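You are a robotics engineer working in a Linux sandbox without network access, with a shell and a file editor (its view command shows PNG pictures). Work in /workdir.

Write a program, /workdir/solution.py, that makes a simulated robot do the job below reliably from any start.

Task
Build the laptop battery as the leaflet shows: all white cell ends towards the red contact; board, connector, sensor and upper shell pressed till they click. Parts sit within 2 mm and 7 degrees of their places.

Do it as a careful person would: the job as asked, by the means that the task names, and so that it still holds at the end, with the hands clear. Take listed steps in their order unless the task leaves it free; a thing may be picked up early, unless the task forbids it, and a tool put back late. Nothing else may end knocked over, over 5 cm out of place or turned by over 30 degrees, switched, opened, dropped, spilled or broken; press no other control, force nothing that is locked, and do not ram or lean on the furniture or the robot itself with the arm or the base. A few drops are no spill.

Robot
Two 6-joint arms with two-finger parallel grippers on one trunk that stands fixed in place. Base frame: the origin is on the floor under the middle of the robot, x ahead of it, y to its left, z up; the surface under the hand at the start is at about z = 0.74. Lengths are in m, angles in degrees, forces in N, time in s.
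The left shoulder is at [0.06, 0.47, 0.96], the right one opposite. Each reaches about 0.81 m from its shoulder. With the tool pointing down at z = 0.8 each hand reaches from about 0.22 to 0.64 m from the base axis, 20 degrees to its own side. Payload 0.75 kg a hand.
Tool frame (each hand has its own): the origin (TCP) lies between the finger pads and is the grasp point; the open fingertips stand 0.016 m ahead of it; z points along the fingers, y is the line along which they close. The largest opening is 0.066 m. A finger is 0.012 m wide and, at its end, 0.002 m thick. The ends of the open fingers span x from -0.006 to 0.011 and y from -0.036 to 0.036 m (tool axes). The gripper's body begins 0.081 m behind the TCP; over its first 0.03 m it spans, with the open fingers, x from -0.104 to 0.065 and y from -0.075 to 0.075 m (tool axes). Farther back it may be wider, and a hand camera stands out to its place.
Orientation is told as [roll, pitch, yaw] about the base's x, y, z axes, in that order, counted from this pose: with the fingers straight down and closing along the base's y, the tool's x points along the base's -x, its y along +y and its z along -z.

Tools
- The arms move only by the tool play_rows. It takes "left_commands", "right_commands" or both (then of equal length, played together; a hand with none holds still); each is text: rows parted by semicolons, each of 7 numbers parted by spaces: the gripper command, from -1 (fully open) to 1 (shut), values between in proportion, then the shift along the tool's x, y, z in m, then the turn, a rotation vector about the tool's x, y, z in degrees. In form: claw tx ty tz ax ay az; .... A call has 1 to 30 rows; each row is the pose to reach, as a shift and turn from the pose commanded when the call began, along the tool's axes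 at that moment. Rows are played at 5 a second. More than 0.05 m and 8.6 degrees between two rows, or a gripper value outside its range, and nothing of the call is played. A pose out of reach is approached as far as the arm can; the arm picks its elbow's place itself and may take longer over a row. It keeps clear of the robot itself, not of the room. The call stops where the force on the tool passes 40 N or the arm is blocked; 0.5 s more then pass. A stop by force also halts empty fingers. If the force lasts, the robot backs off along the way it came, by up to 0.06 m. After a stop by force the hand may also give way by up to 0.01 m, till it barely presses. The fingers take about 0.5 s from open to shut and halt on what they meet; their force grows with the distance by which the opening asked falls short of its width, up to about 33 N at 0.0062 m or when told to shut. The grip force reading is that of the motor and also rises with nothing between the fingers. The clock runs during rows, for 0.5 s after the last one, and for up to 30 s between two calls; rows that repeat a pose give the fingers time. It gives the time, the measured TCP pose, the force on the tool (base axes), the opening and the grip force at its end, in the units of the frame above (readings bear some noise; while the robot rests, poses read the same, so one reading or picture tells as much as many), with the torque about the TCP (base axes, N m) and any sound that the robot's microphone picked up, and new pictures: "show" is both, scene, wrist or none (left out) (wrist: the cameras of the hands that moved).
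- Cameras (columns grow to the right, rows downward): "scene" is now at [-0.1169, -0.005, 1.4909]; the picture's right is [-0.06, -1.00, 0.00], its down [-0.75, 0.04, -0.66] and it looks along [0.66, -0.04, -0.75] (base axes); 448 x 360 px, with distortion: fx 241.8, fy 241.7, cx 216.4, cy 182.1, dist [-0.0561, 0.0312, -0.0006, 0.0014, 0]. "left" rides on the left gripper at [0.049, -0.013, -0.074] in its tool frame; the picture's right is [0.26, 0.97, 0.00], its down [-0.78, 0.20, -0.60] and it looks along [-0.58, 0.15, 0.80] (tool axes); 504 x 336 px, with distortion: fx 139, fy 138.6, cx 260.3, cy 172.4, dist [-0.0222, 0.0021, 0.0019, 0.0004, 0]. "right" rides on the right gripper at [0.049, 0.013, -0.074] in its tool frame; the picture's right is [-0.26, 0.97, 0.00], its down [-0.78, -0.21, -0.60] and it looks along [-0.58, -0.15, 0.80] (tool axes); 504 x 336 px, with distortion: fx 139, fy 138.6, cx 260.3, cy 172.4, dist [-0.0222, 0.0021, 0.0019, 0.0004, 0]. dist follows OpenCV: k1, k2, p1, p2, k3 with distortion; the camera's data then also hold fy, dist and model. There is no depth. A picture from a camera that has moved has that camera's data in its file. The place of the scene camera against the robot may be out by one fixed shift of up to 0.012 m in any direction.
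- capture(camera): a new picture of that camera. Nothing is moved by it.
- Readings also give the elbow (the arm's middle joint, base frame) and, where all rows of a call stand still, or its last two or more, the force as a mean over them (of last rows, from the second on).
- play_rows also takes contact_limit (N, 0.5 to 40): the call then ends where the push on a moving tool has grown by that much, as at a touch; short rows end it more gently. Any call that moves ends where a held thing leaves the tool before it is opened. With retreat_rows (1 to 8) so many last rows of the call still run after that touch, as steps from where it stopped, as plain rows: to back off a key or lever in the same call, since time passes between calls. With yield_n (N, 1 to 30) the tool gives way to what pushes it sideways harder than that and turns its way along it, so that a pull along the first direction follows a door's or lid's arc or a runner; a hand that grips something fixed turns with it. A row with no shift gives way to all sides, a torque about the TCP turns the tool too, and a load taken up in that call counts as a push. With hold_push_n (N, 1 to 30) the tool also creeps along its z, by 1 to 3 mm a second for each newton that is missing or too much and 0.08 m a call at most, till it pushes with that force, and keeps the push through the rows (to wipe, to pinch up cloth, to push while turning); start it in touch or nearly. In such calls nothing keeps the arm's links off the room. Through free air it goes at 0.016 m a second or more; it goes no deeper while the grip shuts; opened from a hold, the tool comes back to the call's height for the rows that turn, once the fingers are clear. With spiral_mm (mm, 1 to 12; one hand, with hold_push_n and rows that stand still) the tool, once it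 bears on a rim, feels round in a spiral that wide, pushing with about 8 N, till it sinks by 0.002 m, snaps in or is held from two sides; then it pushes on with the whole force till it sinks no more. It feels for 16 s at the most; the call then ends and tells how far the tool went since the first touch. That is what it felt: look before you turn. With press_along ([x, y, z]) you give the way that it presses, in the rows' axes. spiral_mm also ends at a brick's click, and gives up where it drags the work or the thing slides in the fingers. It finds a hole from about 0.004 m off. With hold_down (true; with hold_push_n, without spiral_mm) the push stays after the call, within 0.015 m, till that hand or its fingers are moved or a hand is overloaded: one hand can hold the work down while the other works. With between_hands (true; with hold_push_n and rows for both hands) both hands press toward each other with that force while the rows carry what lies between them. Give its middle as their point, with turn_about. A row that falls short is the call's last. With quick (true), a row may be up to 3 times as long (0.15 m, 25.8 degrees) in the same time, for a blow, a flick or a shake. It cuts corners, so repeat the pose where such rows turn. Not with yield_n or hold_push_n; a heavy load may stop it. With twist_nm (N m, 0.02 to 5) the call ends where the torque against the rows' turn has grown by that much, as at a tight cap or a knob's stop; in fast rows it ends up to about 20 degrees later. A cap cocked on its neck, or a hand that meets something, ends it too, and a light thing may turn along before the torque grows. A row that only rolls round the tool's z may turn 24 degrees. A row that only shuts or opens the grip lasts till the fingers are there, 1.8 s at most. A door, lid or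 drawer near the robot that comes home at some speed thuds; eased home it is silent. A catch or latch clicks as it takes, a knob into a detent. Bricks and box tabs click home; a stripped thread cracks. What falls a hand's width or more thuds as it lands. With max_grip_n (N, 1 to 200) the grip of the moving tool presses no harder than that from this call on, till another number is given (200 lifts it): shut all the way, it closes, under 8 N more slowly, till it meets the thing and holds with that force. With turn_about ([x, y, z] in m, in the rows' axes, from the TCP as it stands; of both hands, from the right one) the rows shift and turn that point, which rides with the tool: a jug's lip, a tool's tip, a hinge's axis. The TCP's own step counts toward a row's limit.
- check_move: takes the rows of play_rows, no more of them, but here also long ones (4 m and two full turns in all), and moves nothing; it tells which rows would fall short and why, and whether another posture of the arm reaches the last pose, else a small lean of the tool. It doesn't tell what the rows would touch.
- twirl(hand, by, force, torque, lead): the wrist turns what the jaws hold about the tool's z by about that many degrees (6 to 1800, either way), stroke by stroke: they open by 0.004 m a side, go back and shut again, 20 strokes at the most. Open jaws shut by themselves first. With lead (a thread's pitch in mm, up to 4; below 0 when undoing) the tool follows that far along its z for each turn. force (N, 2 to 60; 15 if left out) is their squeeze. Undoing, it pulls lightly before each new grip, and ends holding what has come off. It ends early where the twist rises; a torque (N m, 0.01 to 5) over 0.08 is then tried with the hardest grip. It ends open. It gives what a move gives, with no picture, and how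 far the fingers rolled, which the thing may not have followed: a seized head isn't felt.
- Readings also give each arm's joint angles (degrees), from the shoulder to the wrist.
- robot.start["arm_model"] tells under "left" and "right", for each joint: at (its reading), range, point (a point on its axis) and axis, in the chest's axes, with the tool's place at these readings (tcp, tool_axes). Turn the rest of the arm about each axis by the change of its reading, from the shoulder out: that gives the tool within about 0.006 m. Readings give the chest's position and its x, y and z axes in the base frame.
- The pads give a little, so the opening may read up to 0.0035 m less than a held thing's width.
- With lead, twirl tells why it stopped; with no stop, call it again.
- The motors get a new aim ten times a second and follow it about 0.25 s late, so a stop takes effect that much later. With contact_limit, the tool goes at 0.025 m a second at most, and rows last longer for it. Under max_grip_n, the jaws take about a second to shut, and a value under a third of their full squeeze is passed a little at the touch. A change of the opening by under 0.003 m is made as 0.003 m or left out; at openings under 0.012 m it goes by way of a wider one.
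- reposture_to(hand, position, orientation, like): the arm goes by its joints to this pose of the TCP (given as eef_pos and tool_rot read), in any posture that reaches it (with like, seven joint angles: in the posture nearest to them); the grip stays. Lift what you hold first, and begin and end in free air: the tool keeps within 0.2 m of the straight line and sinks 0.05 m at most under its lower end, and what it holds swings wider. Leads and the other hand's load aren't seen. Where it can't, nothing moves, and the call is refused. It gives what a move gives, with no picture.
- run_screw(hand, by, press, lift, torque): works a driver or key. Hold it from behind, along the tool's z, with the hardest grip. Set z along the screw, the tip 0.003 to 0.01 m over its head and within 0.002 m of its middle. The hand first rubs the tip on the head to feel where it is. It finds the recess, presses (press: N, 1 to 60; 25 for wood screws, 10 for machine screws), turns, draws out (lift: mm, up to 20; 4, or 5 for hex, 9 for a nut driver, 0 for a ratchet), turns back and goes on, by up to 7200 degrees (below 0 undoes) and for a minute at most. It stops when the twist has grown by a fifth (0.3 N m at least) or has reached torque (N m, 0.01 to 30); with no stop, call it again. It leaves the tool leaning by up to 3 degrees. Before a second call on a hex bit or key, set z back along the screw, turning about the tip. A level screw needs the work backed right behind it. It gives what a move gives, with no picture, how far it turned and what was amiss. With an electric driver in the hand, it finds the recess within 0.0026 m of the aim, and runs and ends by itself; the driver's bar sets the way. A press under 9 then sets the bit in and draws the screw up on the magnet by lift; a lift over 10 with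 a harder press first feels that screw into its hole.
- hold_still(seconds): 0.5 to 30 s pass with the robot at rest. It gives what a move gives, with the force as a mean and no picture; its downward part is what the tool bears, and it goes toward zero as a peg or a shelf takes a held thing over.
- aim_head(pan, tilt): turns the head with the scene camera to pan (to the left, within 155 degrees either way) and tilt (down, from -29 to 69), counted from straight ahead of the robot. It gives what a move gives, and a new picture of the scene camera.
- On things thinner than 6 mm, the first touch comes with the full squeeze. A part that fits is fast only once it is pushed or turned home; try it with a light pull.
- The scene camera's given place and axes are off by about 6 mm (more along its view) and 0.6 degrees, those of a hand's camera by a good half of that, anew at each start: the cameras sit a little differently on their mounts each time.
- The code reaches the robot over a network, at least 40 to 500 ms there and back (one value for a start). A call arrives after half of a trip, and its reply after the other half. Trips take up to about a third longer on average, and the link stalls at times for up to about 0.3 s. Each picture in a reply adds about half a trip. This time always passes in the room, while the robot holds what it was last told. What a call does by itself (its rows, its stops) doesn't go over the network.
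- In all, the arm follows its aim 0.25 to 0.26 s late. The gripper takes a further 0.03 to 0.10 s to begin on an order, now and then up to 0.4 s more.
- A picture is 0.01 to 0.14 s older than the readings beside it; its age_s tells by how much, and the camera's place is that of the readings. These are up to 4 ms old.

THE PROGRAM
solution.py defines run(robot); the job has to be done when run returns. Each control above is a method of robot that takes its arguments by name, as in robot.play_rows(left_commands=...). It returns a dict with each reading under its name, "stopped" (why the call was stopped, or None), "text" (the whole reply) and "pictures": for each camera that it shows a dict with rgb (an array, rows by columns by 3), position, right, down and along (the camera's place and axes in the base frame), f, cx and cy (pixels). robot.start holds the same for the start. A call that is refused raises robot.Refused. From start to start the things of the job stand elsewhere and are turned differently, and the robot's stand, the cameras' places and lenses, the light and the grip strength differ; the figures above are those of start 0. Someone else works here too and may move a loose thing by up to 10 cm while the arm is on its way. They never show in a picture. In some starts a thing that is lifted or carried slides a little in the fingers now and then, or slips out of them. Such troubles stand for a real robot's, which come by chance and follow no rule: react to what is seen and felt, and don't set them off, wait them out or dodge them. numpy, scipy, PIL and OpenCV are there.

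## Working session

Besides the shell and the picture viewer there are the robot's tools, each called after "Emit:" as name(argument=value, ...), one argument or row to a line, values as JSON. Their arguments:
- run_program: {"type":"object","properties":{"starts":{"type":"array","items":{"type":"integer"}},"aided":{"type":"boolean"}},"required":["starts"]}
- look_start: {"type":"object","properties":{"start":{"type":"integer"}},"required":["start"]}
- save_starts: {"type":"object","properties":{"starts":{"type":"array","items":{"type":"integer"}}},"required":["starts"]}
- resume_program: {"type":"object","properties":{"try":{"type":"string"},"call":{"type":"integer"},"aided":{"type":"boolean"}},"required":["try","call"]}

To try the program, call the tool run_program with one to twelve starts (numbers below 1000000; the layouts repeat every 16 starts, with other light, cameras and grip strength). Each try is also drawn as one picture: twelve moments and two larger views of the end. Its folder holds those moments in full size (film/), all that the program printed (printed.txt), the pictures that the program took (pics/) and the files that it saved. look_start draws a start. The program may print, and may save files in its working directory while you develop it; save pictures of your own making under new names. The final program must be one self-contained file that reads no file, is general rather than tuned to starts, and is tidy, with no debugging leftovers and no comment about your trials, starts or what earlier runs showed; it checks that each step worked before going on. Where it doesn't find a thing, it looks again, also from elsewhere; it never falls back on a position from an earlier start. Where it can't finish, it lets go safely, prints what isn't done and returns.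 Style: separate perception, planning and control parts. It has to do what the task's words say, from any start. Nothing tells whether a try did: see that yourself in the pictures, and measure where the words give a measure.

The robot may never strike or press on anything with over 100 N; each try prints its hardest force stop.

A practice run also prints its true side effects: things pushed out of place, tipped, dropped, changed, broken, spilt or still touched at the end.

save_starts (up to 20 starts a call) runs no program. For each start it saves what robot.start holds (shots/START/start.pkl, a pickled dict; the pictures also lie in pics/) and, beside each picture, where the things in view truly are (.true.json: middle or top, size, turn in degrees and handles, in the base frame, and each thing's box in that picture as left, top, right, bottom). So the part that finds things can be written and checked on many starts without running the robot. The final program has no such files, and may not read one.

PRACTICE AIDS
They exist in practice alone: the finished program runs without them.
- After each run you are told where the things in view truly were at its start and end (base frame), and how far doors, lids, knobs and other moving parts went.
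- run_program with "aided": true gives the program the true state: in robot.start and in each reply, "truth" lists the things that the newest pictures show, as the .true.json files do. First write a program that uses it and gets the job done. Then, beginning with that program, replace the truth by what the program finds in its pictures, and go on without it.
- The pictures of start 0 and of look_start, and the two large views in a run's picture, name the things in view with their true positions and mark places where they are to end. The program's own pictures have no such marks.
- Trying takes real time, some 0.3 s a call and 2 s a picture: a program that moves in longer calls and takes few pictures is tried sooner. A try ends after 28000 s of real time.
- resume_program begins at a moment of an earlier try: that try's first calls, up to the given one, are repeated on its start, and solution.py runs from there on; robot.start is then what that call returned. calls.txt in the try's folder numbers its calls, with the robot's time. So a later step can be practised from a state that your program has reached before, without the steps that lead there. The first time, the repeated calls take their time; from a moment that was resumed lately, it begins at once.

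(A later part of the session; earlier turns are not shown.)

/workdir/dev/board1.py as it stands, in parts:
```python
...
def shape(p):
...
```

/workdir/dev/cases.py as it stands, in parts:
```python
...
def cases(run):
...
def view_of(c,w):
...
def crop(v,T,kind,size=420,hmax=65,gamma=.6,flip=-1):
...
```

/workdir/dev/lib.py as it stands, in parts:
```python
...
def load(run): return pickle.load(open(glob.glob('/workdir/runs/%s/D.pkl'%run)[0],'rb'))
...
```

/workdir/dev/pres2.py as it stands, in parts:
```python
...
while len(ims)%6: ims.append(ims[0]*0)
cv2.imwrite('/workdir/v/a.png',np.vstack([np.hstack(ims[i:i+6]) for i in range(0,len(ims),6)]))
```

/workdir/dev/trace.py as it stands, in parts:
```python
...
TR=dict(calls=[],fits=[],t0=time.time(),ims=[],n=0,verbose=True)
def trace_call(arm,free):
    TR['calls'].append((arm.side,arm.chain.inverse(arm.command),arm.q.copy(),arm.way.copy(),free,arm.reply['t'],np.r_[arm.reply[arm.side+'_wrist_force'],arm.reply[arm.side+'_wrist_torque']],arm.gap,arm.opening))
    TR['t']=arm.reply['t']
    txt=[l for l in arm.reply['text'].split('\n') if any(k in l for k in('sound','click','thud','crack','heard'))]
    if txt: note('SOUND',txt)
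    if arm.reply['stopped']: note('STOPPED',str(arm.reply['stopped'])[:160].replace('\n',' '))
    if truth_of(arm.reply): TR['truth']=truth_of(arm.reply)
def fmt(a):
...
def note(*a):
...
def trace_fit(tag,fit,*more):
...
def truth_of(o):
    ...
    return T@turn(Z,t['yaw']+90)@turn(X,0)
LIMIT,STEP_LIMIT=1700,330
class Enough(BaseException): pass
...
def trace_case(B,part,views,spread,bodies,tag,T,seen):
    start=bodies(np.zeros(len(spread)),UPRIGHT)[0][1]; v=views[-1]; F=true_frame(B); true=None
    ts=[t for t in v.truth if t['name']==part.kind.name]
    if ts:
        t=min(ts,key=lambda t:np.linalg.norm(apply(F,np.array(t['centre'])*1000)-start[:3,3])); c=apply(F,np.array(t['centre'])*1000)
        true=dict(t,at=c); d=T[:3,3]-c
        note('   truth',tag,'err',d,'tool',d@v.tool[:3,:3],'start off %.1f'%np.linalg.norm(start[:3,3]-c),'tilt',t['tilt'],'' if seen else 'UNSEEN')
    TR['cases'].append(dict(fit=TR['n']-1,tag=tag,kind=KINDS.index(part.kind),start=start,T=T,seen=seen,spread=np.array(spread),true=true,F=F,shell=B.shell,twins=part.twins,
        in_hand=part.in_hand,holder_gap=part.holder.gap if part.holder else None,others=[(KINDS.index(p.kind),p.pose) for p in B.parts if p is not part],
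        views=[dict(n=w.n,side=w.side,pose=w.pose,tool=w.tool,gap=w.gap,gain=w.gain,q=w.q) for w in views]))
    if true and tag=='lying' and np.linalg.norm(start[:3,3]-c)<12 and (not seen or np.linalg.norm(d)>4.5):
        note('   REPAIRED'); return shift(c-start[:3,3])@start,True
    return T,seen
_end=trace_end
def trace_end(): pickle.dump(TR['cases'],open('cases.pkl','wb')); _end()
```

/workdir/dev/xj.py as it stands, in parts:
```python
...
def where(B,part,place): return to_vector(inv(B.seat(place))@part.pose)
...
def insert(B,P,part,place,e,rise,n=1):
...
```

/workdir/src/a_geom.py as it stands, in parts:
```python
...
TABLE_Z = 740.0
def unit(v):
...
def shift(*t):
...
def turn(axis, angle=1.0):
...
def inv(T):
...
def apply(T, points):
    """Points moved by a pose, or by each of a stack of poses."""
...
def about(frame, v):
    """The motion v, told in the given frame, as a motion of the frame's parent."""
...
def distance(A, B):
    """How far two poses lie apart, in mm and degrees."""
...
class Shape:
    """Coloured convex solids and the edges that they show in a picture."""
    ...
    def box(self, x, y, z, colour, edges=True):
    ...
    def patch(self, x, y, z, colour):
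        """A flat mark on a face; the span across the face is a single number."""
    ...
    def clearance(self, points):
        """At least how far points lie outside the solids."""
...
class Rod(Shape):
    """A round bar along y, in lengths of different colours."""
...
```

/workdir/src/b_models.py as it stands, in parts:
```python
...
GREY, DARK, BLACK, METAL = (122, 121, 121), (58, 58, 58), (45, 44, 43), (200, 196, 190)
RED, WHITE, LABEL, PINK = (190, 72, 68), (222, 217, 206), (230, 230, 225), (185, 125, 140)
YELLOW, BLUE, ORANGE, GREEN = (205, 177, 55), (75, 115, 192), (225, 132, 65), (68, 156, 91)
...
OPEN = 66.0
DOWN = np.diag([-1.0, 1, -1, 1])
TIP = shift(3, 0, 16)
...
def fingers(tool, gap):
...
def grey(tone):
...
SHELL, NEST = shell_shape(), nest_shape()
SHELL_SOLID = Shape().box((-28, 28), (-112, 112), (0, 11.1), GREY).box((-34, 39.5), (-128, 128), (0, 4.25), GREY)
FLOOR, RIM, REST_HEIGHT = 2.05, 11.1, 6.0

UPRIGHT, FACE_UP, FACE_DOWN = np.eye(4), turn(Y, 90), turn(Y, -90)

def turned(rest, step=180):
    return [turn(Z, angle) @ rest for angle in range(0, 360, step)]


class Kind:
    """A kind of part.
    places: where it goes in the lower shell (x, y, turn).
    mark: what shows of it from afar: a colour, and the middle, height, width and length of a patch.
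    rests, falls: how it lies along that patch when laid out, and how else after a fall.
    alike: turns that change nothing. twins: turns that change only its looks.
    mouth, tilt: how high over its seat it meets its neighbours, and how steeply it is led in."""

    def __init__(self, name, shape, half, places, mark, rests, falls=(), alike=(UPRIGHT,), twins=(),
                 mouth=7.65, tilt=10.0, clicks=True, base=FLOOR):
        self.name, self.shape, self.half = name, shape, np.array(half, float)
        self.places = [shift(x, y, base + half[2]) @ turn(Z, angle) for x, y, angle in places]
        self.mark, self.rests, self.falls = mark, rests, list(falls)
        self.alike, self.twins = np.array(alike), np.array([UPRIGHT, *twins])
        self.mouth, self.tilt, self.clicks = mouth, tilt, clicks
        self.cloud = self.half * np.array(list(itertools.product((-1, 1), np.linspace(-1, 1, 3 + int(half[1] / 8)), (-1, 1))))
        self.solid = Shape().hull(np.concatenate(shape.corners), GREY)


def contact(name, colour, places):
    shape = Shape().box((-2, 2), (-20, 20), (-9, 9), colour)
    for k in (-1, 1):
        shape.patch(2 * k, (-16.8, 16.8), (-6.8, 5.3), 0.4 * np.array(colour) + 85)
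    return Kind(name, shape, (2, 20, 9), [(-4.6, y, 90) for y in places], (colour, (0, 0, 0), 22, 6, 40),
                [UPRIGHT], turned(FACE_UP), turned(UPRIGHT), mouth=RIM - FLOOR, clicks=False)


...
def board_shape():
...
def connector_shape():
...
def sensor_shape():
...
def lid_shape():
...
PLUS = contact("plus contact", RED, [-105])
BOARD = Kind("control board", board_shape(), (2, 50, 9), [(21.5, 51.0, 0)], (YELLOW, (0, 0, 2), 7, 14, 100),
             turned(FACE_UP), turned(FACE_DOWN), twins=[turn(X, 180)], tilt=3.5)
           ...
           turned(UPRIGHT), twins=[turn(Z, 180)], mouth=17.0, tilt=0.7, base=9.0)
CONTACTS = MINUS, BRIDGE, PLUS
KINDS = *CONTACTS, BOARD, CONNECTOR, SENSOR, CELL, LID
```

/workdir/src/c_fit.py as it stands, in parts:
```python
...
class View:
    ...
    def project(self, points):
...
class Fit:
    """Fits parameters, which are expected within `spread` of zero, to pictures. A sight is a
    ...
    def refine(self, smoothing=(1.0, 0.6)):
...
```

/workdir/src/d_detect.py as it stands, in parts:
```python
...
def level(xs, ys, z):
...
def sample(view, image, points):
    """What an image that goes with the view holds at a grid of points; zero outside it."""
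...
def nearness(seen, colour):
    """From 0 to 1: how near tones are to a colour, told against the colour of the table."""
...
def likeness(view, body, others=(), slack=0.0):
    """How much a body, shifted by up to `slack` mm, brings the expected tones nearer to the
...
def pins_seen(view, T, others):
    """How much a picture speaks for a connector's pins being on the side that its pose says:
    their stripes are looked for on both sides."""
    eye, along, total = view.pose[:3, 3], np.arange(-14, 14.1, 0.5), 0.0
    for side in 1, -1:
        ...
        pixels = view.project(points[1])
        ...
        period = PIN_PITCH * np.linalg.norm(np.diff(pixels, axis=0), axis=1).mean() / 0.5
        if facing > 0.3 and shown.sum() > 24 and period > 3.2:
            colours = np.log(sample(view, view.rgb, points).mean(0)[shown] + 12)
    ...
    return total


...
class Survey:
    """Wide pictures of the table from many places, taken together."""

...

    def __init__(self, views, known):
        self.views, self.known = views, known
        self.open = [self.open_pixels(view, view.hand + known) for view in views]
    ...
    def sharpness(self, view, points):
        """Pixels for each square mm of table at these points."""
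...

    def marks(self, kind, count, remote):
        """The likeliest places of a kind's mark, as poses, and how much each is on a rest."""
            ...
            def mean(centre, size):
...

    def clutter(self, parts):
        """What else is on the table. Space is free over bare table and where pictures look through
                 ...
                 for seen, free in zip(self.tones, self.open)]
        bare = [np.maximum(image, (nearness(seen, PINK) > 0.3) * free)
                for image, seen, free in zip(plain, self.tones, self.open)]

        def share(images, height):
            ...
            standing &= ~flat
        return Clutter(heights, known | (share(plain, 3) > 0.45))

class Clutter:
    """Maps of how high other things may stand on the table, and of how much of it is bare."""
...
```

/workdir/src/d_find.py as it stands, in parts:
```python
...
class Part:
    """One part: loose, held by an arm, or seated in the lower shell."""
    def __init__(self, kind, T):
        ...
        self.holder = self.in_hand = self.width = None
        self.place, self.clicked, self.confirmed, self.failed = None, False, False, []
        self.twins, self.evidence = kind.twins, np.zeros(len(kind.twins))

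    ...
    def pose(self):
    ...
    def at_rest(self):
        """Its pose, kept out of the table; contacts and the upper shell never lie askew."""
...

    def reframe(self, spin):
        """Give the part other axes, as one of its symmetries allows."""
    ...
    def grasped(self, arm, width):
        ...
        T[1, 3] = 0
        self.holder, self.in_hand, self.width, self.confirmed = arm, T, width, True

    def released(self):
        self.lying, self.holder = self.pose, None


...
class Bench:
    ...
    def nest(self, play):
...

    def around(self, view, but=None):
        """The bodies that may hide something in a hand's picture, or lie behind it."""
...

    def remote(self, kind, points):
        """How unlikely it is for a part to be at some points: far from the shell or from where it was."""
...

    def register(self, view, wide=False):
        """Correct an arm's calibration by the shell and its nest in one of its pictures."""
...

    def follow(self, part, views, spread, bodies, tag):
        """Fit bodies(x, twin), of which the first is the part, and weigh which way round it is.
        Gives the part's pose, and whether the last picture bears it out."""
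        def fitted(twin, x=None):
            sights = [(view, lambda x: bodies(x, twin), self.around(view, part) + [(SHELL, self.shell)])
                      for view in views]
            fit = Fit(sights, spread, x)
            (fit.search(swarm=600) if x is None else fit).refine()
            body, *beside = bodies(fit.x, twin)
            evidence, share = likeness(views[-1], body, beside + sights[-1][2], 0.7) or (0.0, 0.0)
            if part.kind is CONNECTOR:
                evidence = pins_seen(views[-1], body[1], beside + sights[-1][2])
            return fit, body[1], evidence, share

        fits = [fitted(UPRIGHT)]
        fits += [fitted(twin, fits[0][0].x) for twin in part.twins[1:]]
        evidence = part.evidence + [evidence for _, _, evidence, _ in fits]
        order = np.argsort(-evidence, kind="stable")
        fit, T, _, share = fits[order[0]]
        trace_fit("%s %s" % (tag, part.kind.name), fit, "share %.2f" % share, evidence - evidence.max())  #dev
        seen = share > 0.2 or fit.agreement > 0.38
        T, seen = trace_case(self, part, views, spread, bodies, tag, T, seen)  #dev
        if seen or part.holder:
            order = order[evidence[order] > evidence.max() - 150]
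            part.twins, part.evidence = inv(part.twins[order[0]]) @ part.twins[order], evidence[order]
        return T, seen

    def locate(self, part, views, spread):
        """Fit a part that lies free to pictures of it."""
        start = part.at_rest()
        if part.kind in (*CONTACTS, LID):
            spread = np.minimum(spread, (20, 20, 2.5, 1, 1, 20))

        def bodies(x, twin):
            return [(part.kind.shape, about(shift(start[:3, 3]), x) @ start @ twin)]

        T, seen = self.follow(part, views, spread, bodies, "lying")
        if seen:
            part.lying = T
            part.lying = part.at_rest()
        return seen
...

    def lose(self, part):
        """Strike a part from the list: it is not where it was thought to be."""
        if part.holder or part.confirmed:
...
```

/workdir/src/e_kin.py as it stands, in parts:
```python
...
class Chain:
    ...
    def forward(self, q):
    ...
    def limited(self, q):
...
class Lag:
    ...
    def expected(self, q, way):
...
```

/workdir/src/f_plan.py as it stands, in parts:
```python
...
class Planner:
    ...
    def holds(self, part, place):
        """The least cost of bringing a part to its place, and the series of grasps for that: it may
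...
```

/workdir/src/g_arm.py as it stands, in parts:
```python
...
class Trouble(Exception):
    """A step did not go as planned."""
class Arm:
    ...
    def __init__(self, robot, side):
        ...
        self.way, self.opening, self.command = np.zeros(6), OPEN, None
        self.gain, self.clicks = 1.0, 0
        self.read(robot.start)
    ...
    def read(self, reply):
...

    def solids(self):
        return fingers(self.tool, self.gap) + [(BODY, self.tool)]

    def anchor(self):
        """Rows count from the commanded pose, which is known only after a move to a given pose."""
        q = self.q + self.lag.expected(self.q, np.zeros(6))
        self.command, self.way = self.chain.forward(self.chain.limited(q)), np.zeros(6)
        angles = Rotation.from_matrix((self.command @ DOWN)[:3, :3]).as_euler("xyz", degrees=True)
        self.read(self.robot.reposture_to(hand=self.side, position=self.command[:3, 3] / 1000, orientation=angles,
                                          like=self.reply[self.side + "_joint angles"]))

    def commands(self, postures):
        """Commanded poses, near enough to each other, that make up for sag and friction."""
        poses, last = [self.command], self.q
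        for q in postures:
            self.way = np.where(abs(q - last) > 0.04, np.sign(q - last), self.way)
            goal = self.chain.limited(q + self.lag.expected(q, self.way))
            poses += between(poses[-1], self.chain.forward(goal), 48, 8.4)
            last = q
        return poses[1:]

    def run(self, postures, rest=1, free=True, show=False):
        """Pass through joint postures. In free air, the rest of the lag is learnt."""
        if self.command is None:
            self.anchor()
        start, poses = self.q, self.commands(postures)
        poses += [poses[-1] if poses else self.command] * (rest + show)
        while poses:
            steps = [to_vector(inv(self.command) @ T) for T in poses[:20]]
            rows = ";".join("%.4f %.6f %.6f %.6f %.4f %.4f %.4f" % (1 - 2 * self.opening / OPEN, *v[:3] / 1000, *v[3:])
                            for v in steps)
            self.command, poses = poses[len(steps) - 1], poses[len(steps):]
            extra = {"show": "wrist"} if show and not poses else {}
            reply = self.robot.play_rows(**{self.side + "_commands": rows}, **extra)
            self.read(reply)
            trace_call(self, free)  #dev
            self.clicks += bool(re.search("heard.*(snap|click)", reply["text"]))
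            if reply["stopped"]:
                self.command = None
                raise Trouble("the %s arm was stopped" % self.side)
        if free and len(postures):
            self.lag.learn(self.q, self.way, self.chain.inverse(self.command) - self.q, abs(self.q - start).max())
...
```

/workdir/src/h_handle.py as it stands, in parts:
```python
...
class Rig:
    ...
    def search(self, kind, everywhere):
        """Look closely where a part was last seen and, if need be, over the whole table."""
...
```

```bash
cd /workdir; cat > dev/pres4.py <<'E'
from cases import *
C=[c for c in cases('014') if c['tag']=='lying' and c['spread'][0]>3 and c['true'] and c['kind']<3]
ims=[]; seen=collections.Counter()
for c in C:
    key=(c['dir'],c['kind'],c['true']['tilt']>45)
    if (key[2] and seen[key]<9 and seen[key]%4==0) or (not key[2] and c['kind']!=1 and seen[key]<1 and len(ims)<40 and c['name'][4:6] in('34','37','41','44','40')):
        v=view_of(c,c['views'][-1]); k=KINDS[c['kind']]
        im,M=crop(v,shift(c['true']['at']-c['T'][:3,3])@c['T'],k,200,90,1.0); px=v.project(c['true']['at'][None])[0].astype(int)
        cv2.putText(im,'%s %s'%(c['name'][4:],v.rgb[px[1]-1:px[1]+2,px[0]-1:px[0]+2].mean((0,1)).astype(int)),(3,13),0,.42,(0,255,255),1); ims.append(im)
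    seen[key]+=1
print(len(ims)); ims=ims[:21]
while len(ims)%7: ims.append(ims[0]*0)
cv2.imwrite('/workdir/v/a.png',np.vstack([np.hstack(ims[i:i+7]) for i in range(0,len(ims),7)]))
E
dev/py dev/pres4.py
```

```text
19
```

View /workdir/v/a.png

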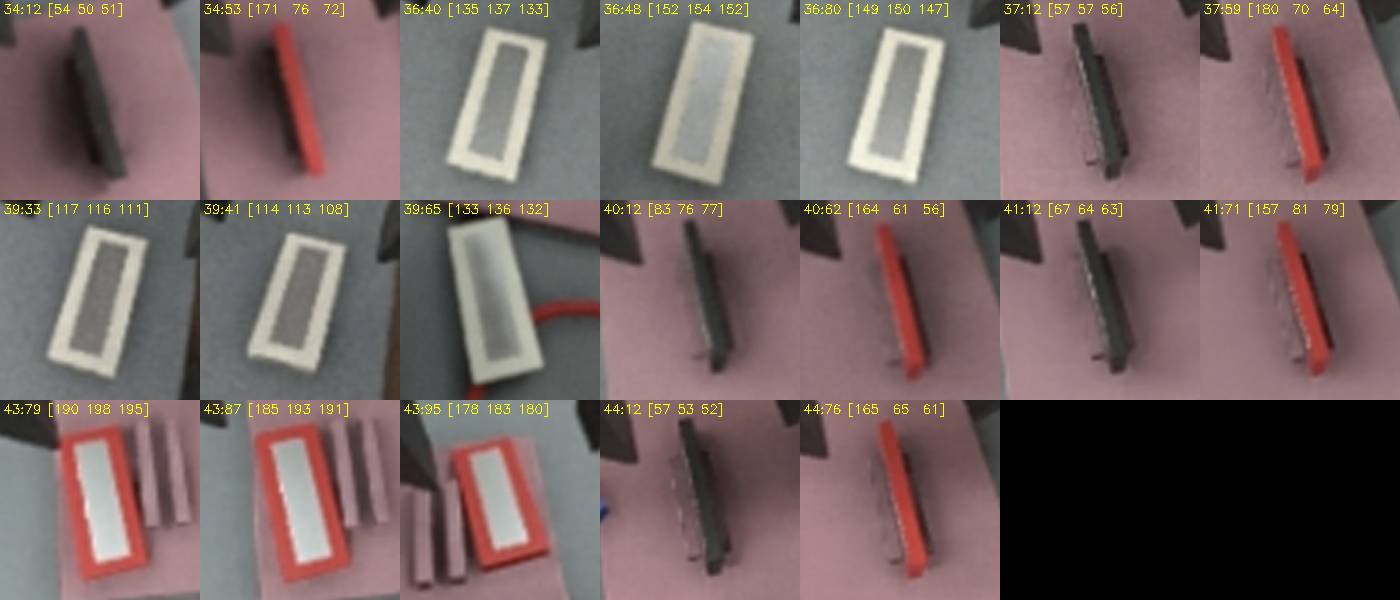

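```bash
cd /workdir; grep -h "pins\|fit.*connector" runs/014_start42/log.txt | awk 'NR<=62' | sed 's/\[[0-9]* [0-9]*\] *//; s/agr.*share/share/; s/facing/f/; s/shown/n/; s/period/p/; s/swing [0-9.]* //' | awk '/^pins/{if(!p){printf "%s ; ",$0}; p=!p; next}{print; p=0}' | cut -c1-150; echo; grep -h "pins" runs/014*/log.txt | awk '{print $(NF), $(NF-4), $(NF-8)}' | sort -u | python3 -c "
import sys,numpy as np
A=np.loadtxt(sys.stdin)
for lo,hi in((3,4.5),(4.5,6),(6,8),(8,30)):
    s=A[(A[:,1]>=lo)&(A[:,1]<hi),0]; print(lo,hi,np.histogram(s,[0,.1,.2,.3,.4,.5,.7,1,1.5,9])[0])"
```

```text
fit 104 lying connector share 0.94 [0.0 0.0]
fit 105 lying connector share 0.90 [0.0 0.0]
fit 106 held connector share 0.77 [0.0 0.0]
fit 107 held connector share 0.80 [0.0 0.0]
pins side 1 f 0.99 n 45 p 4.8 share 0.03 ; fit 108 offered connector share 0.52 [-6.9 0.0]
fit 109 held connector share 0.90 [0.0 -6.9]
fit 110 offered connector share 0.82 [0.0 -6.9]
fit 111 offered connector share 0.84 [0.0 -6.9]
fit 112 held connector share 0.71 [0.0 -6.9]
fit 113 held connector share 0.77 [0.0 -6.9]
fit 114 offered connector share 0.82 [0.0 -6.9]
pins side 1 f 0.58 n 57 p 3.2 share 0.63 ; fit 115 offered connector share 0.84 [0.0 -10.3]
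fit 116 held connector share 0.66 [0.0 -10.3]
pins side 1 f 0.54 n 57 p 3.2 share 0.19 ; fit 118 held connector share 0.52 [0.0 -8.8]
pins side 1 f 0.54 n 57 p 3.2 share 0.19 ; fit 120 held connector share 0.53 [0.0 -7.3]
pins side 1 f 0.54 n 57 p 3.2 share 0.24 ; fit 122 held connector share 0.54 [0.0 -6.3]
pins side 1 f 0.55 n 57 p 3.2 share 0.21 ; fit 124 held connector share 0.50 [0.0 -5.0]
pins side 1 f 0.55 n 57 p 3.3 share 0.23 ; fit 126 held connector share 0.51 [0.0 -4.0]
pins side 1 f 0.55 n 57 p 3.3 share 0.19 ; fit 128 held connector share 0.50 [0.0 -2.4]
pins side 1 f 0.55 n 57 p 3.3 share 0.20 ; fit 130 held connector share 0.57 [0.0 -1.0]
pins side 1 f 0.55 n 57 p 3.3 share 0.20 ; fit 132 held connector share 0.36 [-0.5 0.0]
pins side -1 f 0.55 n 57 p 3.3 share 0.39 ; fit 134 held connector share 0.28 [-0.1 0.0]
pins side 1 f 0.56 n 57 p 3.3 share 0.34 ; fit 136 held connector share 0.61 [0.0 -0.2]
pins side 1 f 0.56 n 57 p 3.3 share 0.39 ; fit 138 held connector share 0.43 [0.0 -0.8]

3 4.5 [ 0  2  4  3  0  1  2 10  0]
4.5 6 [  2   2   0   0   1   4   8 100  15]
6 8 [0 0 0 0 0 3 4 4 5]
8 30 [0 0 0 0 0 0 0 0 0]
```

```bash
cd /workdir; python3 - <<'E'
import re
def sub(f,a,b,n=1):
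    s=open('src/'+f).read(); assert s.count(a)>=1,(f,a[:60]); assert n==0 or s.count(a)==n,(f,a[:60],s.count(a)); open('src/'+f,'w').write(s.replace(a,b))
# ---------------- models
f='b_models.py'
sub(f,'''FLOOR, RIM, REST_HEIGHT''','''TRUNK = Shape().box((-100, 145), (-600, 600), (600, 920), BLACK)
FLOOR, RIM, REST_HEIGHT''')
sub(f,'''    mark: what shows of it from afar: a colour, and the middle, height, width and length of a patch.
    rests, falls: how it lies along that patch when laid out, and how else after a fall.
''','''    marks: how it shows from afar as it is laid out, and how else after a fall.
''')
sub(f,'''class Kind:
''','''class Mark(collections.namedtuple("Mark", "colour height width length rests middle", defaults=[(0, 0, 0)])):
    """A patch of colour over the table, the ways in which a part may lie along it, and where it is on the part."""


class Kind:
''')
sub(f,'''places, mark, rests, falls=(), alike=(UPRIGHT,), twins=(),
                 mouth=7.65, tilt=10.0, clicks=True, base=FLOOR):''','''places, marks, alike=(UPRIGHT,), twins=(),
                 mouth=7.65, tilt=10.0, clicks=True, base=FLOOR):''')
sub(f,'''        self.mark, self.rests, self.falls = mark, rests, list(falls)
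        self.alike, self.twins = np.array(alike), np.array([UPRIGHT, *twins])''','''        self.marks, self.alike, self.twins = marks, np.array(alike), np.array([UPRIGHT, *twins])''')
s=open('src/'+f).read()
a=s.index('        shape.patch(2 * k, (-16.8'); b=s.index('CHIPS =')
s=s[:a]+'''        shape.patch(2 * k, (-16, 16), (-4.5, 4.5), grey(150))
    marks = Mark(colour, 22, 6, 40, [UPRIGHT]), Mark(colour, 6, 18, 40, [FACE_UP])
    return Kind(name, shape, (2, 20, 9), [(-4.6, y, 90) for y in places], marks, alike=turned(UPRIGHT),
                mouth=RIM - FLOOR, clicks=False)


'''+s[b:]
a=s.index('BOARD = Kind'); b=s.index('CONTACTS = ')
s=s[:a]+'''BOARD = Kind("control board", board_shape(), (3.1, 50, 9), [(21.5, 51.0, 0)],
             [Mark(YELLOW, 7, 14, 100, turned(FACE_UP), (0, 0, 2))], alike=turned(UPRIGHT), twins=[turn(X, 180)], tilt=4.0)
CONNECTOR = Kind("connector", connector_shape(), (3, 17, 12), [(21.5, -55.05, 0)],
                 [Mark(BLUE, 7, 24, 34, [FACE_UP]), Mark(BLUE, 20, 8, 34, [UPRIGHT])], twins=[turn(X, 180)])
SENSOR = Kind("heat sensor", sensor_shape(), (3, 8, 9), [(21.5, -91.1, 0)],
              [Mark(ORANGE, 7, 18, 18, turned(FACE_UP, 90)), Mark(ORANGE, 7, 18, 18, turned(FACE_DOWN, 90)[:2] + [UPRIGHT])],
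              twins=[turn(X, a) for a in (90, 180, 270)], tilt=17.0)
CELL = Kind("battery cell", Rod(9, (-32.5, -23.7, 32.5), (WHITE, GREEN)), (9, 32.5, 9),
            [(x, y, 0) for x in (6.35, -15.55) for y in (70, 0, -70)], [Mark(GREEN, 11, 18, 56, turned(UPRIGHT), (0, 4.4, 0))],
            alike=turned(UPRIGHT, 10, Y), twins=[turn(Z, 180)], mouth=18.0, tilt=8.0, clicks=False)
LID = Kind("upper battery shell", lid_shape(), (28, 112, 7.5), [(0, 0, 0)],
           [Mark(LABEL, 15, 34, 120, turned(UPRIGHT), (-3, 35, 7.5))], twins=[turn(Z, 180)], mouth=17.0, tilt=0.7, base=9.0)
'''+s[b:]
s=s.replace('''def turned(rest, step=180):
    return [turn(Z, angle) @ rest for''','''def turned(rest, step=180, axis=Z):
    return [turn(axis, angle) @ rest for''')
open('src/'+f,'w').write(s)
E
grep -n "board" -i shots/0/pics/000_scene.true.json | head -3; python3 - <<'E'
import json,glob
for s in range(16):
    seen={}
    for f in glob.glob('/workdir/shots/%d/pics/*.true.json'%s):
        for t in json.load(open(f))['things']:
            if t['name'] in('control board','connector','heat sensor'): seen[t['name']]=t
    print(s,' '.join('%s y%d t%d z%d'%(k[:4],t['yaw'],t['tilt'],t['centre'][2]*1000-740) for k,t in sorted(seen.items())))
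print(seen)
E
ls v | head -50 | tr '\n' ' '; ls pics | head
```

```text
1:{"time_s": 0.0, "things": [{"name": "minus contact", "centre": [0.356, -0.234, 0.755], "size": [0.004, 0.04, 0.018], "yaw": -92.0, "tilt": 0, "foot_top_z": [0.746, 0.764], "box": [274, 211, 278, 223]}, {"name": "bridge contact", "centre": [0.354, -0.282, 0.755], "size": [0.004, 0.04, 0.018], "yaw": -92.0, "tilt": 0, "foot_top_z": [0.746, 0.764], "box": [287, 210, 292, 223]}, {"name": "bridge contact", "centre": [0.422, -0.237, 0.755], "size": [0.004, 0.04, 0.018], "yaw": -92.0, "tilt": 0, "foot_top_z": [0.746, 0.764], "box": [272, 197, 275, 208]}, {"name": "plus contact", "centre": [0.42, -0.285, 0.755], "size": [0.004, 0.04, 0.018], "yaw": -92.0, "tilt": 0, "foot_top_z": [0.746, 0.764], "box": [283, 196, 288, 207]}, {"name": "battery cell", "centre": [0.295, 0.164, 0.749], "size": [0.065, 0.018, 0.018], "yaw": -115.0, "tilt": 0, "foot_top_z": [0.74, 0.758], "box": [155, 233, 174, 244]}, {"name": "battery cell", "centre": [0.345, -0.05, 0.749], "size": [0.065, 0.018, 0.018], "yaw": 151.0, "tilt": 0, "foot_top_z": [0.74, 0.758], "box": [220, 214, 232, 231]}, {"name": "battery cell", "centre": [0.45, 0.186, 0.755], "size": [0.065, 0.018, 0.018], "yaw": 93.0, "tilt": 0, "foot_top_z": [0.746, 0.764], "box": [154, 198, 171, 204]}, {"name": "battery cell", "centre": [0.659, 0.077, 0.749], "size": [0.065, 0.018, 0.018], "yaw": -94.0, "tilt": 0, "foot_top_z": [0.74, 0.758], "box": [184, 161, 199, 165]}, {"name": "battery cell", "centre": [0.324, 0.027, 0.749], "size": [0.065, 0.018, 0.018], "yaw": 70.0, "tilt": 0, "foot_top_z": [0.74, 0.758], "box": [195, 224, 214, 234]}, {"name": "battery cell", "centre": [0.614, 0.176, 0.752], "size": [0.065, 0.018, 0.018], "yaw": -45.0, "tilt": 9, "foot_top_z": [0.739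, 0.766], "box": [161, 166, 175, 176]}, {"name": "control board", "centre": [0.363, -0.311, 0.749], "size": [0.1, 0.006, 0.018], "yaw": -174.0, "tilt": 93, "foot_top_z": [0.745, 0.753], "box": [288, 203, 303, 227]}, {"name": "connector", "centre": [0.298, -0.125, 0.743], "size": [0.034, 0.006, 0.024], "yaw": -122.0, "tilt": 90, "foot_top_z": [0.74, 0.746], "box": [243, 229, 254, 239]}, {"name": "heat sensor", "centre": [0.658, -0.179, 0.743], "size": [0.016, 0.006, 0.018], "yaw": 39.0, "tilt": 90, "foot_top_z": [0.74, 0.746]}, {"name": "upper battery shell", "centre": [0.581, -0.06, 0.747], "size": [0.224, 0.056, 0.015], "yaw": -84.0, "tilt": 0, "foot_top_z": [0.74, 0.754], "box": [197, 166, 251, 184]}, {"name": "contact rest", "centre": [0.447, -0.262, 0.745], "size": [0.11, 0.25, 0.011], "yaw": -92.0, "tilt": 0, "foot_top_z": [0.74, 0.751], "box": [259, 174, 299, 227]}, {"name": "wide red plug", "centre": [0.45, -0.36, 0.744], "size": [0.017, 0.009, 0.043], "yaw": -90.0, "tilt": 90, "foot_top_z": [0.74, 0.749], "box": [299, 192, 305, 201]}]}
0 conn y-122 t90 z3 cont y-174 t93 z9 heat y39 t90 z3
1 conn y-46 t90 z3 cont y-30 t93 z9 heat y-120 t90 z3
2 conn y-105 t90 z3 cont y120 t93 z3 heat y49 t90 z3
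3 conn y-45 t90 z3 cont y-87 t93 z3 heat y-175 t90 z3
4 conn y-84 t90 z3 cont y22 t93 z3 heat y162 t90 z9
5 conn y171 t88 z8 cont y135 t93 z3 heat y67 t90 z3
6 conn y-17 t90 z3 cont y-33 t93 z3 heat y65 t90 z3
7 conn y-139 t90 z3 cont y95 t93 z3 heat y153 t90 z3
8 conn y-117 t90 z3 cont y168 t93 z3 heat y-116 t90 z3
9 conn y146 t90 z3 cont y60 t93 z3 heat y179 t90 z3
10 conn y-1 t90 z3 cont y-86 t93 z3 heat y-45 t90 z3
11 conn y65 t90 z3 cont y-139 t89 z7 heat y-1 t90 z3
12 conn y46 t82 z7 cont y111 t93 z3 heat y26 t90 z3
13 conn y47 t101 z8 cont y127 t97 z9 heat y-68 t90 z3
14 conn y-47 t90 z3 cont y29 t93 z3
15 conn y5 t90 z3 cont y-103 t71 z6 heat y100 t90 z3
{'control board': {'name': 'control board', 'centre': [0.481, -0.281, 0.746], 'size': [0.1, 0.006, 0.018], 'yaw': -103.0, 'tilt': 71, 'foot_top_z': [0.74, 0.752], 'box': [-7, 95, 54, 123]}, 'connector': {'name': 'connector', 'centre': [0.283, -0.025, 0.743], 'size': [0.034, 0.006, 0.024], 'yaw': 5.0, 'tilt': 90, 'foot_top_z': [0.74, 0.746], 'box': [95, -2, 126, 32]}, 'heat sensor': {'name': 'heat sensor', 'centre': [0.345, -0.061, 0.743], 'size': [0.016, 0.006, 0.018], 'yaw': 100.0, 'tilt': 90, 'foot_top_z': [0.74, 0.746], 'box': [94, 51, 112, 65]}}
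a.png b.png c.png m0.png m1.png m2.png m3.png 
```

```bash
cd /workdir; cat > dev/ed.py <<'E'
def sub(f,a,b,n=1):
    s=open('/workdir/src/'+f).read(); assert s.count(a)>=1,(f,a[:70]); assert n==0 or s.count(a)==n,(f,a[:70],s.count(a)); open('/workdir/src/'+f,'w').write(s.replace(a,b))
def span(f,a,b,new):
    "replace from the start of a up to (not including) b; b=None: to the end"
    s=open('/workdir/src/'+f).read(); i=s.index(a); j=len(s) if b is None else s.index(b,i+1); open('/workdir/src/'+f,'w').write(s[:i]+new+s[j:])
E
python3 - <<'E'
import sys; sys.path.insert(0,'dev')
from ed import *
sub('b_models.py',', alike=turned(UPRIGHT), twins=[turn(X, 180)], tilt=4.0',', twins=[turn(X, 180)], tilt=4.0')
# ---------------- detect
f='d_detect.py'
sub(f,'facing > 0.3 and shown.sum() > 24 and period > 3.2','facing > 0.4 and shown.sum() > 24 and period > 3.8')
span(f,'    def marks(self','    def clutter(','''    def marks(self, mark, count, liking):
        """The likeliest places of a mark, as poses, and how much each is on a rest."""
        points, half = level(self.XS, self.YS, TABLE_Z + mark.height), np.array([mark.width, mark.length]) / 2
        plan, yaws, scores = self.plan(mark.colour, points), np.arange(0, 180, 6), []
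        span = np.arange(-int(half[1] / self.STEP) - 8, int(half[1] / self.STEP) + 9) * self.STEP
        for yaw in yaws:
            local = apply(turn(Z, -yaw), level(span, span, 0.0))[..., :2]

            def mean(centre, size):
                box = np.clip(0.5 - (np.abs(local - centre) - size).max(-1) / self.STEP, 0, 1)
                return cv2.filter2D(plan, -1, np.float32(box / box.sum()))

            flanks = [mean(side * (half + 7) * axis, np.where(axis, 3, half)) for axis in np.eye(2) for side in (-1, 1)]
            scores.append(mean(0, half) - 0.5 * np.max(flanks, 0) - 0.6 * np.mean(flanks, 0))
        best, yaw = np.max(scores, 0), yaws[np.argmax(scores, 0)]
        best *= np.exp(3 * liking(points, self.on_rest))
        for _ in range(count):
            cell = np.unravel_index(best.argmax(), best.shape)
            spot = shift(points[cell]) @ turn(Z, yaw[cell])
            yield spot, float(self.on_rest[cell])
            best[(np.abs(apply(inv(spot), points)[..., :2]) < half * (1, 1.5) + (6, 0)).all(-1)] = -1

    def judge(self, kind, mark, spot, grounds):
        """The share of the pictures' tones that a part at a spot explains at best, and its pose."""
        point = spot[None, None, :3, 3]
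        worth = [float((self.sharpness(view, point) * sample(view, free, point))[0, 0])
                 for view, free in zip(self.views, self.open)]
        views = [self.views[k] for k in np.argsort(worth)[::-1][:3] if worth[k] > 0]
        best = -1.0, spot
        for rest, ground in itertools.product(mark.rests, grounds):
            T = spot @ rest @ shift(np.negative(mark.middle))
            T[2, 3] = TABLE_Z + ground + np.abs(T[2, :3]) @ kind.half
            shares = [likeness(view, (kind.shape, T), view.hand + self.known + self.backdrop, 6) for view in views]
            shares = [share[1] for share in shares if share]
            if shares and np.median(shares) > best[0]:
                best = np.median(shares), T
        return best

    def find(self, kind, mark, count, liking):
        """Scores and poses of things that may be parts of a kind; liking(points, on_rest) adds to the score."""
        for spot, on_rest in self.marks(mark, count, liking):
            in_shell = any(shape.clearance(apply(inv(T), np.r_[spot[:2, 3], TABLE_Z])) < 0.1 for shape, T in self.backdrop)
            grounds = (FLOOR, RIM) if in_shell else (REST_HEIGHT * min(1, 2.5 * on_rest),)
            share, T = self.judge(kind, mark, spot, grounds)
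            yield share + liking(spot[:3, 3], on_rest), T

''')
sub(f,'''    """Wide pictures of the table from many places, taken together."""''','''    """Pictures of the table from many places, taken together. Known bodies are left out of
    account; those of the backdrop may have something lying on them."""''')
sub(f,'''    def __init__(self, views, known):
        self.views, self.known = views, known''','''    def __init__(self, views, known, backdrop=()):
        self.views, self.known, self.backdrop = views, known, list(backdrop)''')
sub(f,'''        bare = [np.maximum(image, (nearness(seen, PINK) > 0.3) * free)
                for image, seen, free in zip(plain, self.tones, self.open)]
''','''        pink = [np.float32(nearness(seen, PINK) > 0.3) * free for seen, free in zip(self.tones, self.open)]
        bare = list(map(np.maximum, plain, pink))
''')
sub(f,'''        return Clutter(heights, known | (share(plain, 3) > 0.45))''','''        rests = cv2.morphologyEx(np.uint8(share(pink, REST_HEIGHT) > 0.4), cv2.MORPH_CLOSE, np.ones((9, 9))) > 0
        return Clutter(heights, (known | (share(plain, 3) > 0.45)) & ~rests)''')
# ---------------- find
f='d_find.py'
sub(f,'''        self.place, self.clicked, self.confirmed, self.failed = None, False, False, []
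''','''        self.place, self.clicked, self.confirmed, self.shaky = None, False, False, False
        self.tries = self.regrasps = 0
''')
sub(f,'''    def reframe(self''','''    def toppled(self):
        """How it would lie after falling to either side, if it stands on a narrow side."""
        T, half = self.at_rest(), self.kind.half
        if self.kind in (CELL, LID) or abs(T[2, 0]) > 0.5:
            return []
        height, across = np.abs(T[2, :3]) @ half, unit(T[:3, 0] * (1, 1, 0))
        foot = shift(T[:3, 3] - height * Z)
        return [about(foot @ shift(k * half[0] * across), np.r_[0, 0, 0, 90 * k * np.cross(Z, across)]) @ T for k in (-1, 1)]

    def reframe(self''')
sub(f,'''        self.holder, self.in_hand, self.width, self.confirmed = arm, T, width, True

    def released(self):
        self.lying, self.holder = self.pose, None
''','''        self.holder, self.in_hand, self.width, self.confirmed, self.tries = arm, T, width, True, 0

    def released(self):
        self.lying, self.holder, self.shaky = self.pose, None, True

    @property
    def dropped(self):
        return self.holder.gap < (0.5 if self.kind is BOARD else 0.45 * self.width)


class Sighting(collections.namedtuple("Sighting", "pose share agreement twins evidence")):
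    """A fitted pose, how well tones and edges bear it out, and which other ways round the part may be."""

    @property
    def seen(self):
        return self.share > 0.15 or self.share > -0.3 and self.agreement > 0.15

    @property
    def score(self):
        return self.share + 2 * self.agreement
''')
span(f,'    def solids(self','    def around(','''    def in_shell(self, part):
        return (np.abs(apply(inv(self.shell), part.pose[:3, 3])[:2]) < (36, 125)).all()

    def solids(self, but=None):
        """What stands in the way of a hand; the shell is told in full for a part that lies in it."""
        fine = but and not but.holder and self.in_shell(but)
        shell = [(SHELL, self.shell), (NEST, self.shell)] if fine else [(SHELL_SOLID, self.shell)]
        return shell + [(TRUNK, UPRIGHT)] + [(part.kind.solid, part.lying) for part in self.parts
                                             if part is not but and not part.holder]

''')
span(f,'    def remote(self','    def register(','''    def liking(self, kind, laid_out, points, on_rest):
        """How likely a part is at some points: near the shell, near where it was, and contacts on their rest."""
        def beyond(spot, radius):
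            return (np.linalg.norm((points - spot)[..., :2], axis=-1) - radius).clip(0) / 200

        lost = [beyond(spot, 120).clip(max=0.3) for spot in self.last_seen.get(kind, [])]
        return 0.4 * on_rest * (laid_out and kind in CONTACTS) - beyond(self.shell[:3, 3], 370) - (np.min(lost, 0) if lost else 0)

    def take_stock(self, views, kinds, laid_out):
        """Find the parts that are missing in the list; things that were mistaken for one count less."""
        listed = [(part.kind.shape, part.pose) for part in self.parts]
        survey = Survey(views, listed + [(SHELL_SOLID, self.shell)]) if laid_out else Survey(
            views, listed, [(SHELL, self.shell), (NEST, self.nest(self.play))])
        for kind in kinds:
            missing, liking = len(kind.places) - len(self.of_kind(kind)), functools.partial(self.liking, kind, laid_out)
            found = [(score - 0.2 * sum(k is kind and distance(T, D)[0] < 15 for k, D in self.decoys), T)
                     for mark in kind.marks[:1 if laid_out else 2] if missing
                     for score, T in survey.find(kind, mark, missing + 5, liking)]
            found.sort(key=lambda one: -one[0])
            note("found", kind.name, [(round(s, 2), *T[:3, 3].round()) for s, T in found[:missing + 4]])  #dev
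            for score, T in found:
                others = self.of_kind(kind)
                if score > 0.1 and len(others) < len(kind.places) and all(distance(T, one.pose)[0] > 14 for one in others):
                    self.parts.append(Part(kind, T))
                    self.parts[-1].confirmed, self.parts[-1].shaky = laid_out, not laid_out
        self.clutter = self.clutter or survey.clutter(self.solids())

    def of_kind(self, kind):
        return [part for part in self.parts if part.kind is kind]

''')
span(f,'    def follow(self','    def lose(','''    def follow(self, part, views, spread, bodies, tag):
        """Fit bodies(x, twin), of which the first is the part, and weigh which way round it is."""
        def fitted(twin, x=None):
            sights = [(view, lambda x: bodies(x, twin), self.around(view, part) + [(SHELL, self.shell)])
                      for view in views]
            fit = Fit(sights, spread, x)
            (fit.search(swarm=600) if x is None else fit).refine()
            body, *beside = bodies(fit.x, twin)
            evidence, share = likeness(views[-1], body, beside + sights[-1][2], 0.7) or (0.0, 0.0)
            if part.kind is CONNECTOR:
                evidence = pins_seen(views[-1], body[1], beside + sights[-1][2])
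            return fit, body[1], evidence, share

        fits = [fitted(UPRIGHT)]
        fits += [fitted(twin, fits[0][0].x) for twin in part.twins[1:]]
        evidence = part.evidence + [evidence for _, _, evidence, _ in fits]
        order = np.argsort(-evidence, kind="stable")
        order = order[evidence[order] > evidence.max() - 150]
        fit, T, _, share = fits[order[0]]
        trace_fit("%s %s" % (tag, part.kind.name), fit, "share %.2f" % share, evidence - evidence.max())  #dev
        found = Sighting(T, share, fit.agreement, inv(part.twins[order[0]]) @ part.twins[order], evidence[order])
        trace_case(self, part, views, spread, bodies, tag, T, found.seen)  #dev
        return found

    def locate(self, part, views, spread):
        """Fit a part that lies free to pictures of it, and tell whether it is there. It may have fallen over."""
        if part.kind in (*CONTACTS, LID) and not self.in_shell(part):
            spread = np.minimum(spread, (20, 20, 2.5, 1, 1, 20))

        def fitted(start, spread):
            return self.follow(part, views, spread, lambda x, twin: [
                (part.kind.shape, about(shift(start[:3, 3]), x) @ start @ twin)], "lying")

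        found = fitted(part.at_rest(), spread)
        for start in part.toppled() if part.shaky and not self.in_shell(part) else ():
            fallen = fitted(start, (6, 6, 2.5, 1, 1, 10))
            if fallen.share > 0.3 and fallen.agreement > found.agreement and fallen.score > found.score + 0.1:
                found = fallen
        if found.seen:
            part.lying, part.twins, part.evidence, part.shaky = found.pose, found.twins, found.evidence, False
            part.lying = part.lying if self.in_shell(part) else part.at_rest()
        return found.seen

    def locate_held(self, part, view, spread):
        """Fit the way in which a part sits in the fingers; the spread is told at their tips."""
        def bodies(x, twin):
            return [(part.kind.shape, view.tool @ about(TIP, x) @ part.in_hand @ twin)]

        found = self.follow(part, [view], spread, bodies, "held")
        part.in_hand, part.twins, part.evidence = inv(view.tool) @ found.pose, found.twins, found.evidence

    def locate_offered(self, part, views, spread):
        """Where the taking arm, by its own calibration, sees a part that the other hand holds."""
        start = part.lying

        def bodies(x, twin):
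            T = about(shift(start[:3, 3]), x[:6]) @ start
            return [(part.kind.shape, T @ twin)] + fingers(T @ inv(about(TIP, x[6:]) @ part.in_hand), part.holder.gap + 1)

        found = self.follow(part, views, np.r_[spread, 0.7, 0.3, 0.7, 2, 2, 1], bodies, "offered")
        part.lying, part.twins, part.evidence = found.pose, found.twins, found.evidence
        part.in_hand = part.in_hand @ min(part.kind.twins, key=lambda twin: distance(start @ twin, part.lying)[1])

''')
sub(f,'''    def lose(self, part):
        """Strike a part from the list: it is not where it was thought to be."""''','''    def lose(self, part):
        """Strike a part from the list: it is not where or what it was thought to be."""''')
# ---------------- arm
f='g_arm.py'
sub(f,'self.gain, self.clicks = 1.0, 0','self.gain, self.clicks, self.mishaps = 1.0, 0, []')
span(f,'    def anchor(self','    def commands(','''    def anchor(self):
        """Rows count from the commanded pose, which is known only after a move to a given pose."""
        for _ in range(4):
            command = self.chain.forward(self.chain.limited(self.q + self.lag.expected(self.q, np.zeros(6))))
            angles = Rotation.from_matrix((command @ DOWN)[:3, :3]).as_euler("xyz", degrees=True)
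            try:
                self.read(self.robot.reposture_to(hand=self.side, position=command[:3, 3] / 1000, orientation=angles,
                                                  like=self.reply[self.side + "_joint angles"]))
                self.command, self.way = command, np.zeros(6)
                return
            except self.robot.Refused:
                note("ANCHOR REFUSED")  #dev
                self.play([shift((10, 0, 12) @ self.told[:3, :3])])
        raise Trouble("the %s arm cannot get free" % self.side)

    def play(self, steps, **extra):
        rows = ";".join("%.4f %.6f %.6f %.6f %.4f %.4f %.4f" % (1 - 2 * self.opening / OPEN, *v[:3] / 1000, *v[3:])
                        for v in map(to_vector, steps))
        try:
            self.read(self.robot.play_rows(**{self.side + "_commands": rows}, **extra))
        except self.robot.Refused as refusal:
            raise Trouble("a move of the %s arm was refused: %s" % (self.side, refusal))
        self.clicks += bool(re.search("heard.*(snap|click)", self.reply["text"]))

''')
span(f,'        while poses:','        if free and len','''        while poses:
            now, poses = poses[:20], poses[20:]
            self.play(inv(self.command) @ now, **{"show": "wrist"} if show and not poses else {})
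            self.command = now[-1]
            trace_call(self, free)  #dev
            if self.reply["stopped"] or "out of reach" in self.reply["text"]:
                self.command, free = None, False
                if self.reply["stopped"] or poses or distance(self.told, now[-1])[0] > 25:
                    self.mishaps.append(self.tool)
                    raise Trouble("the %s arm was stopped" % self.side)
''')
E
python3 - <<'E'
s=open('/workdir/dev/trace.py').read()
a=s.index("    if true and tag=='lying'"); b=s.index('_end=trace_end')
s=s[:a]+s[b:]
s=s.replace("    if truth_of(arm.reply): TR","    if 'out of reach' in arm.reply['text']: note('SHORT',[l[:170] for l in arm.reply['text'].split('\\n') if 'out of reach' in l])\n    if truth_of(arm.reply): TR")
s=s.replace('LIMIT,STEP_LIMIT=1700,330','LIMIT,STEP_LIMIT=3200,600')
open('/workdir/dev/trace.py','w').write(s)
E
```

```text
(no output)
```

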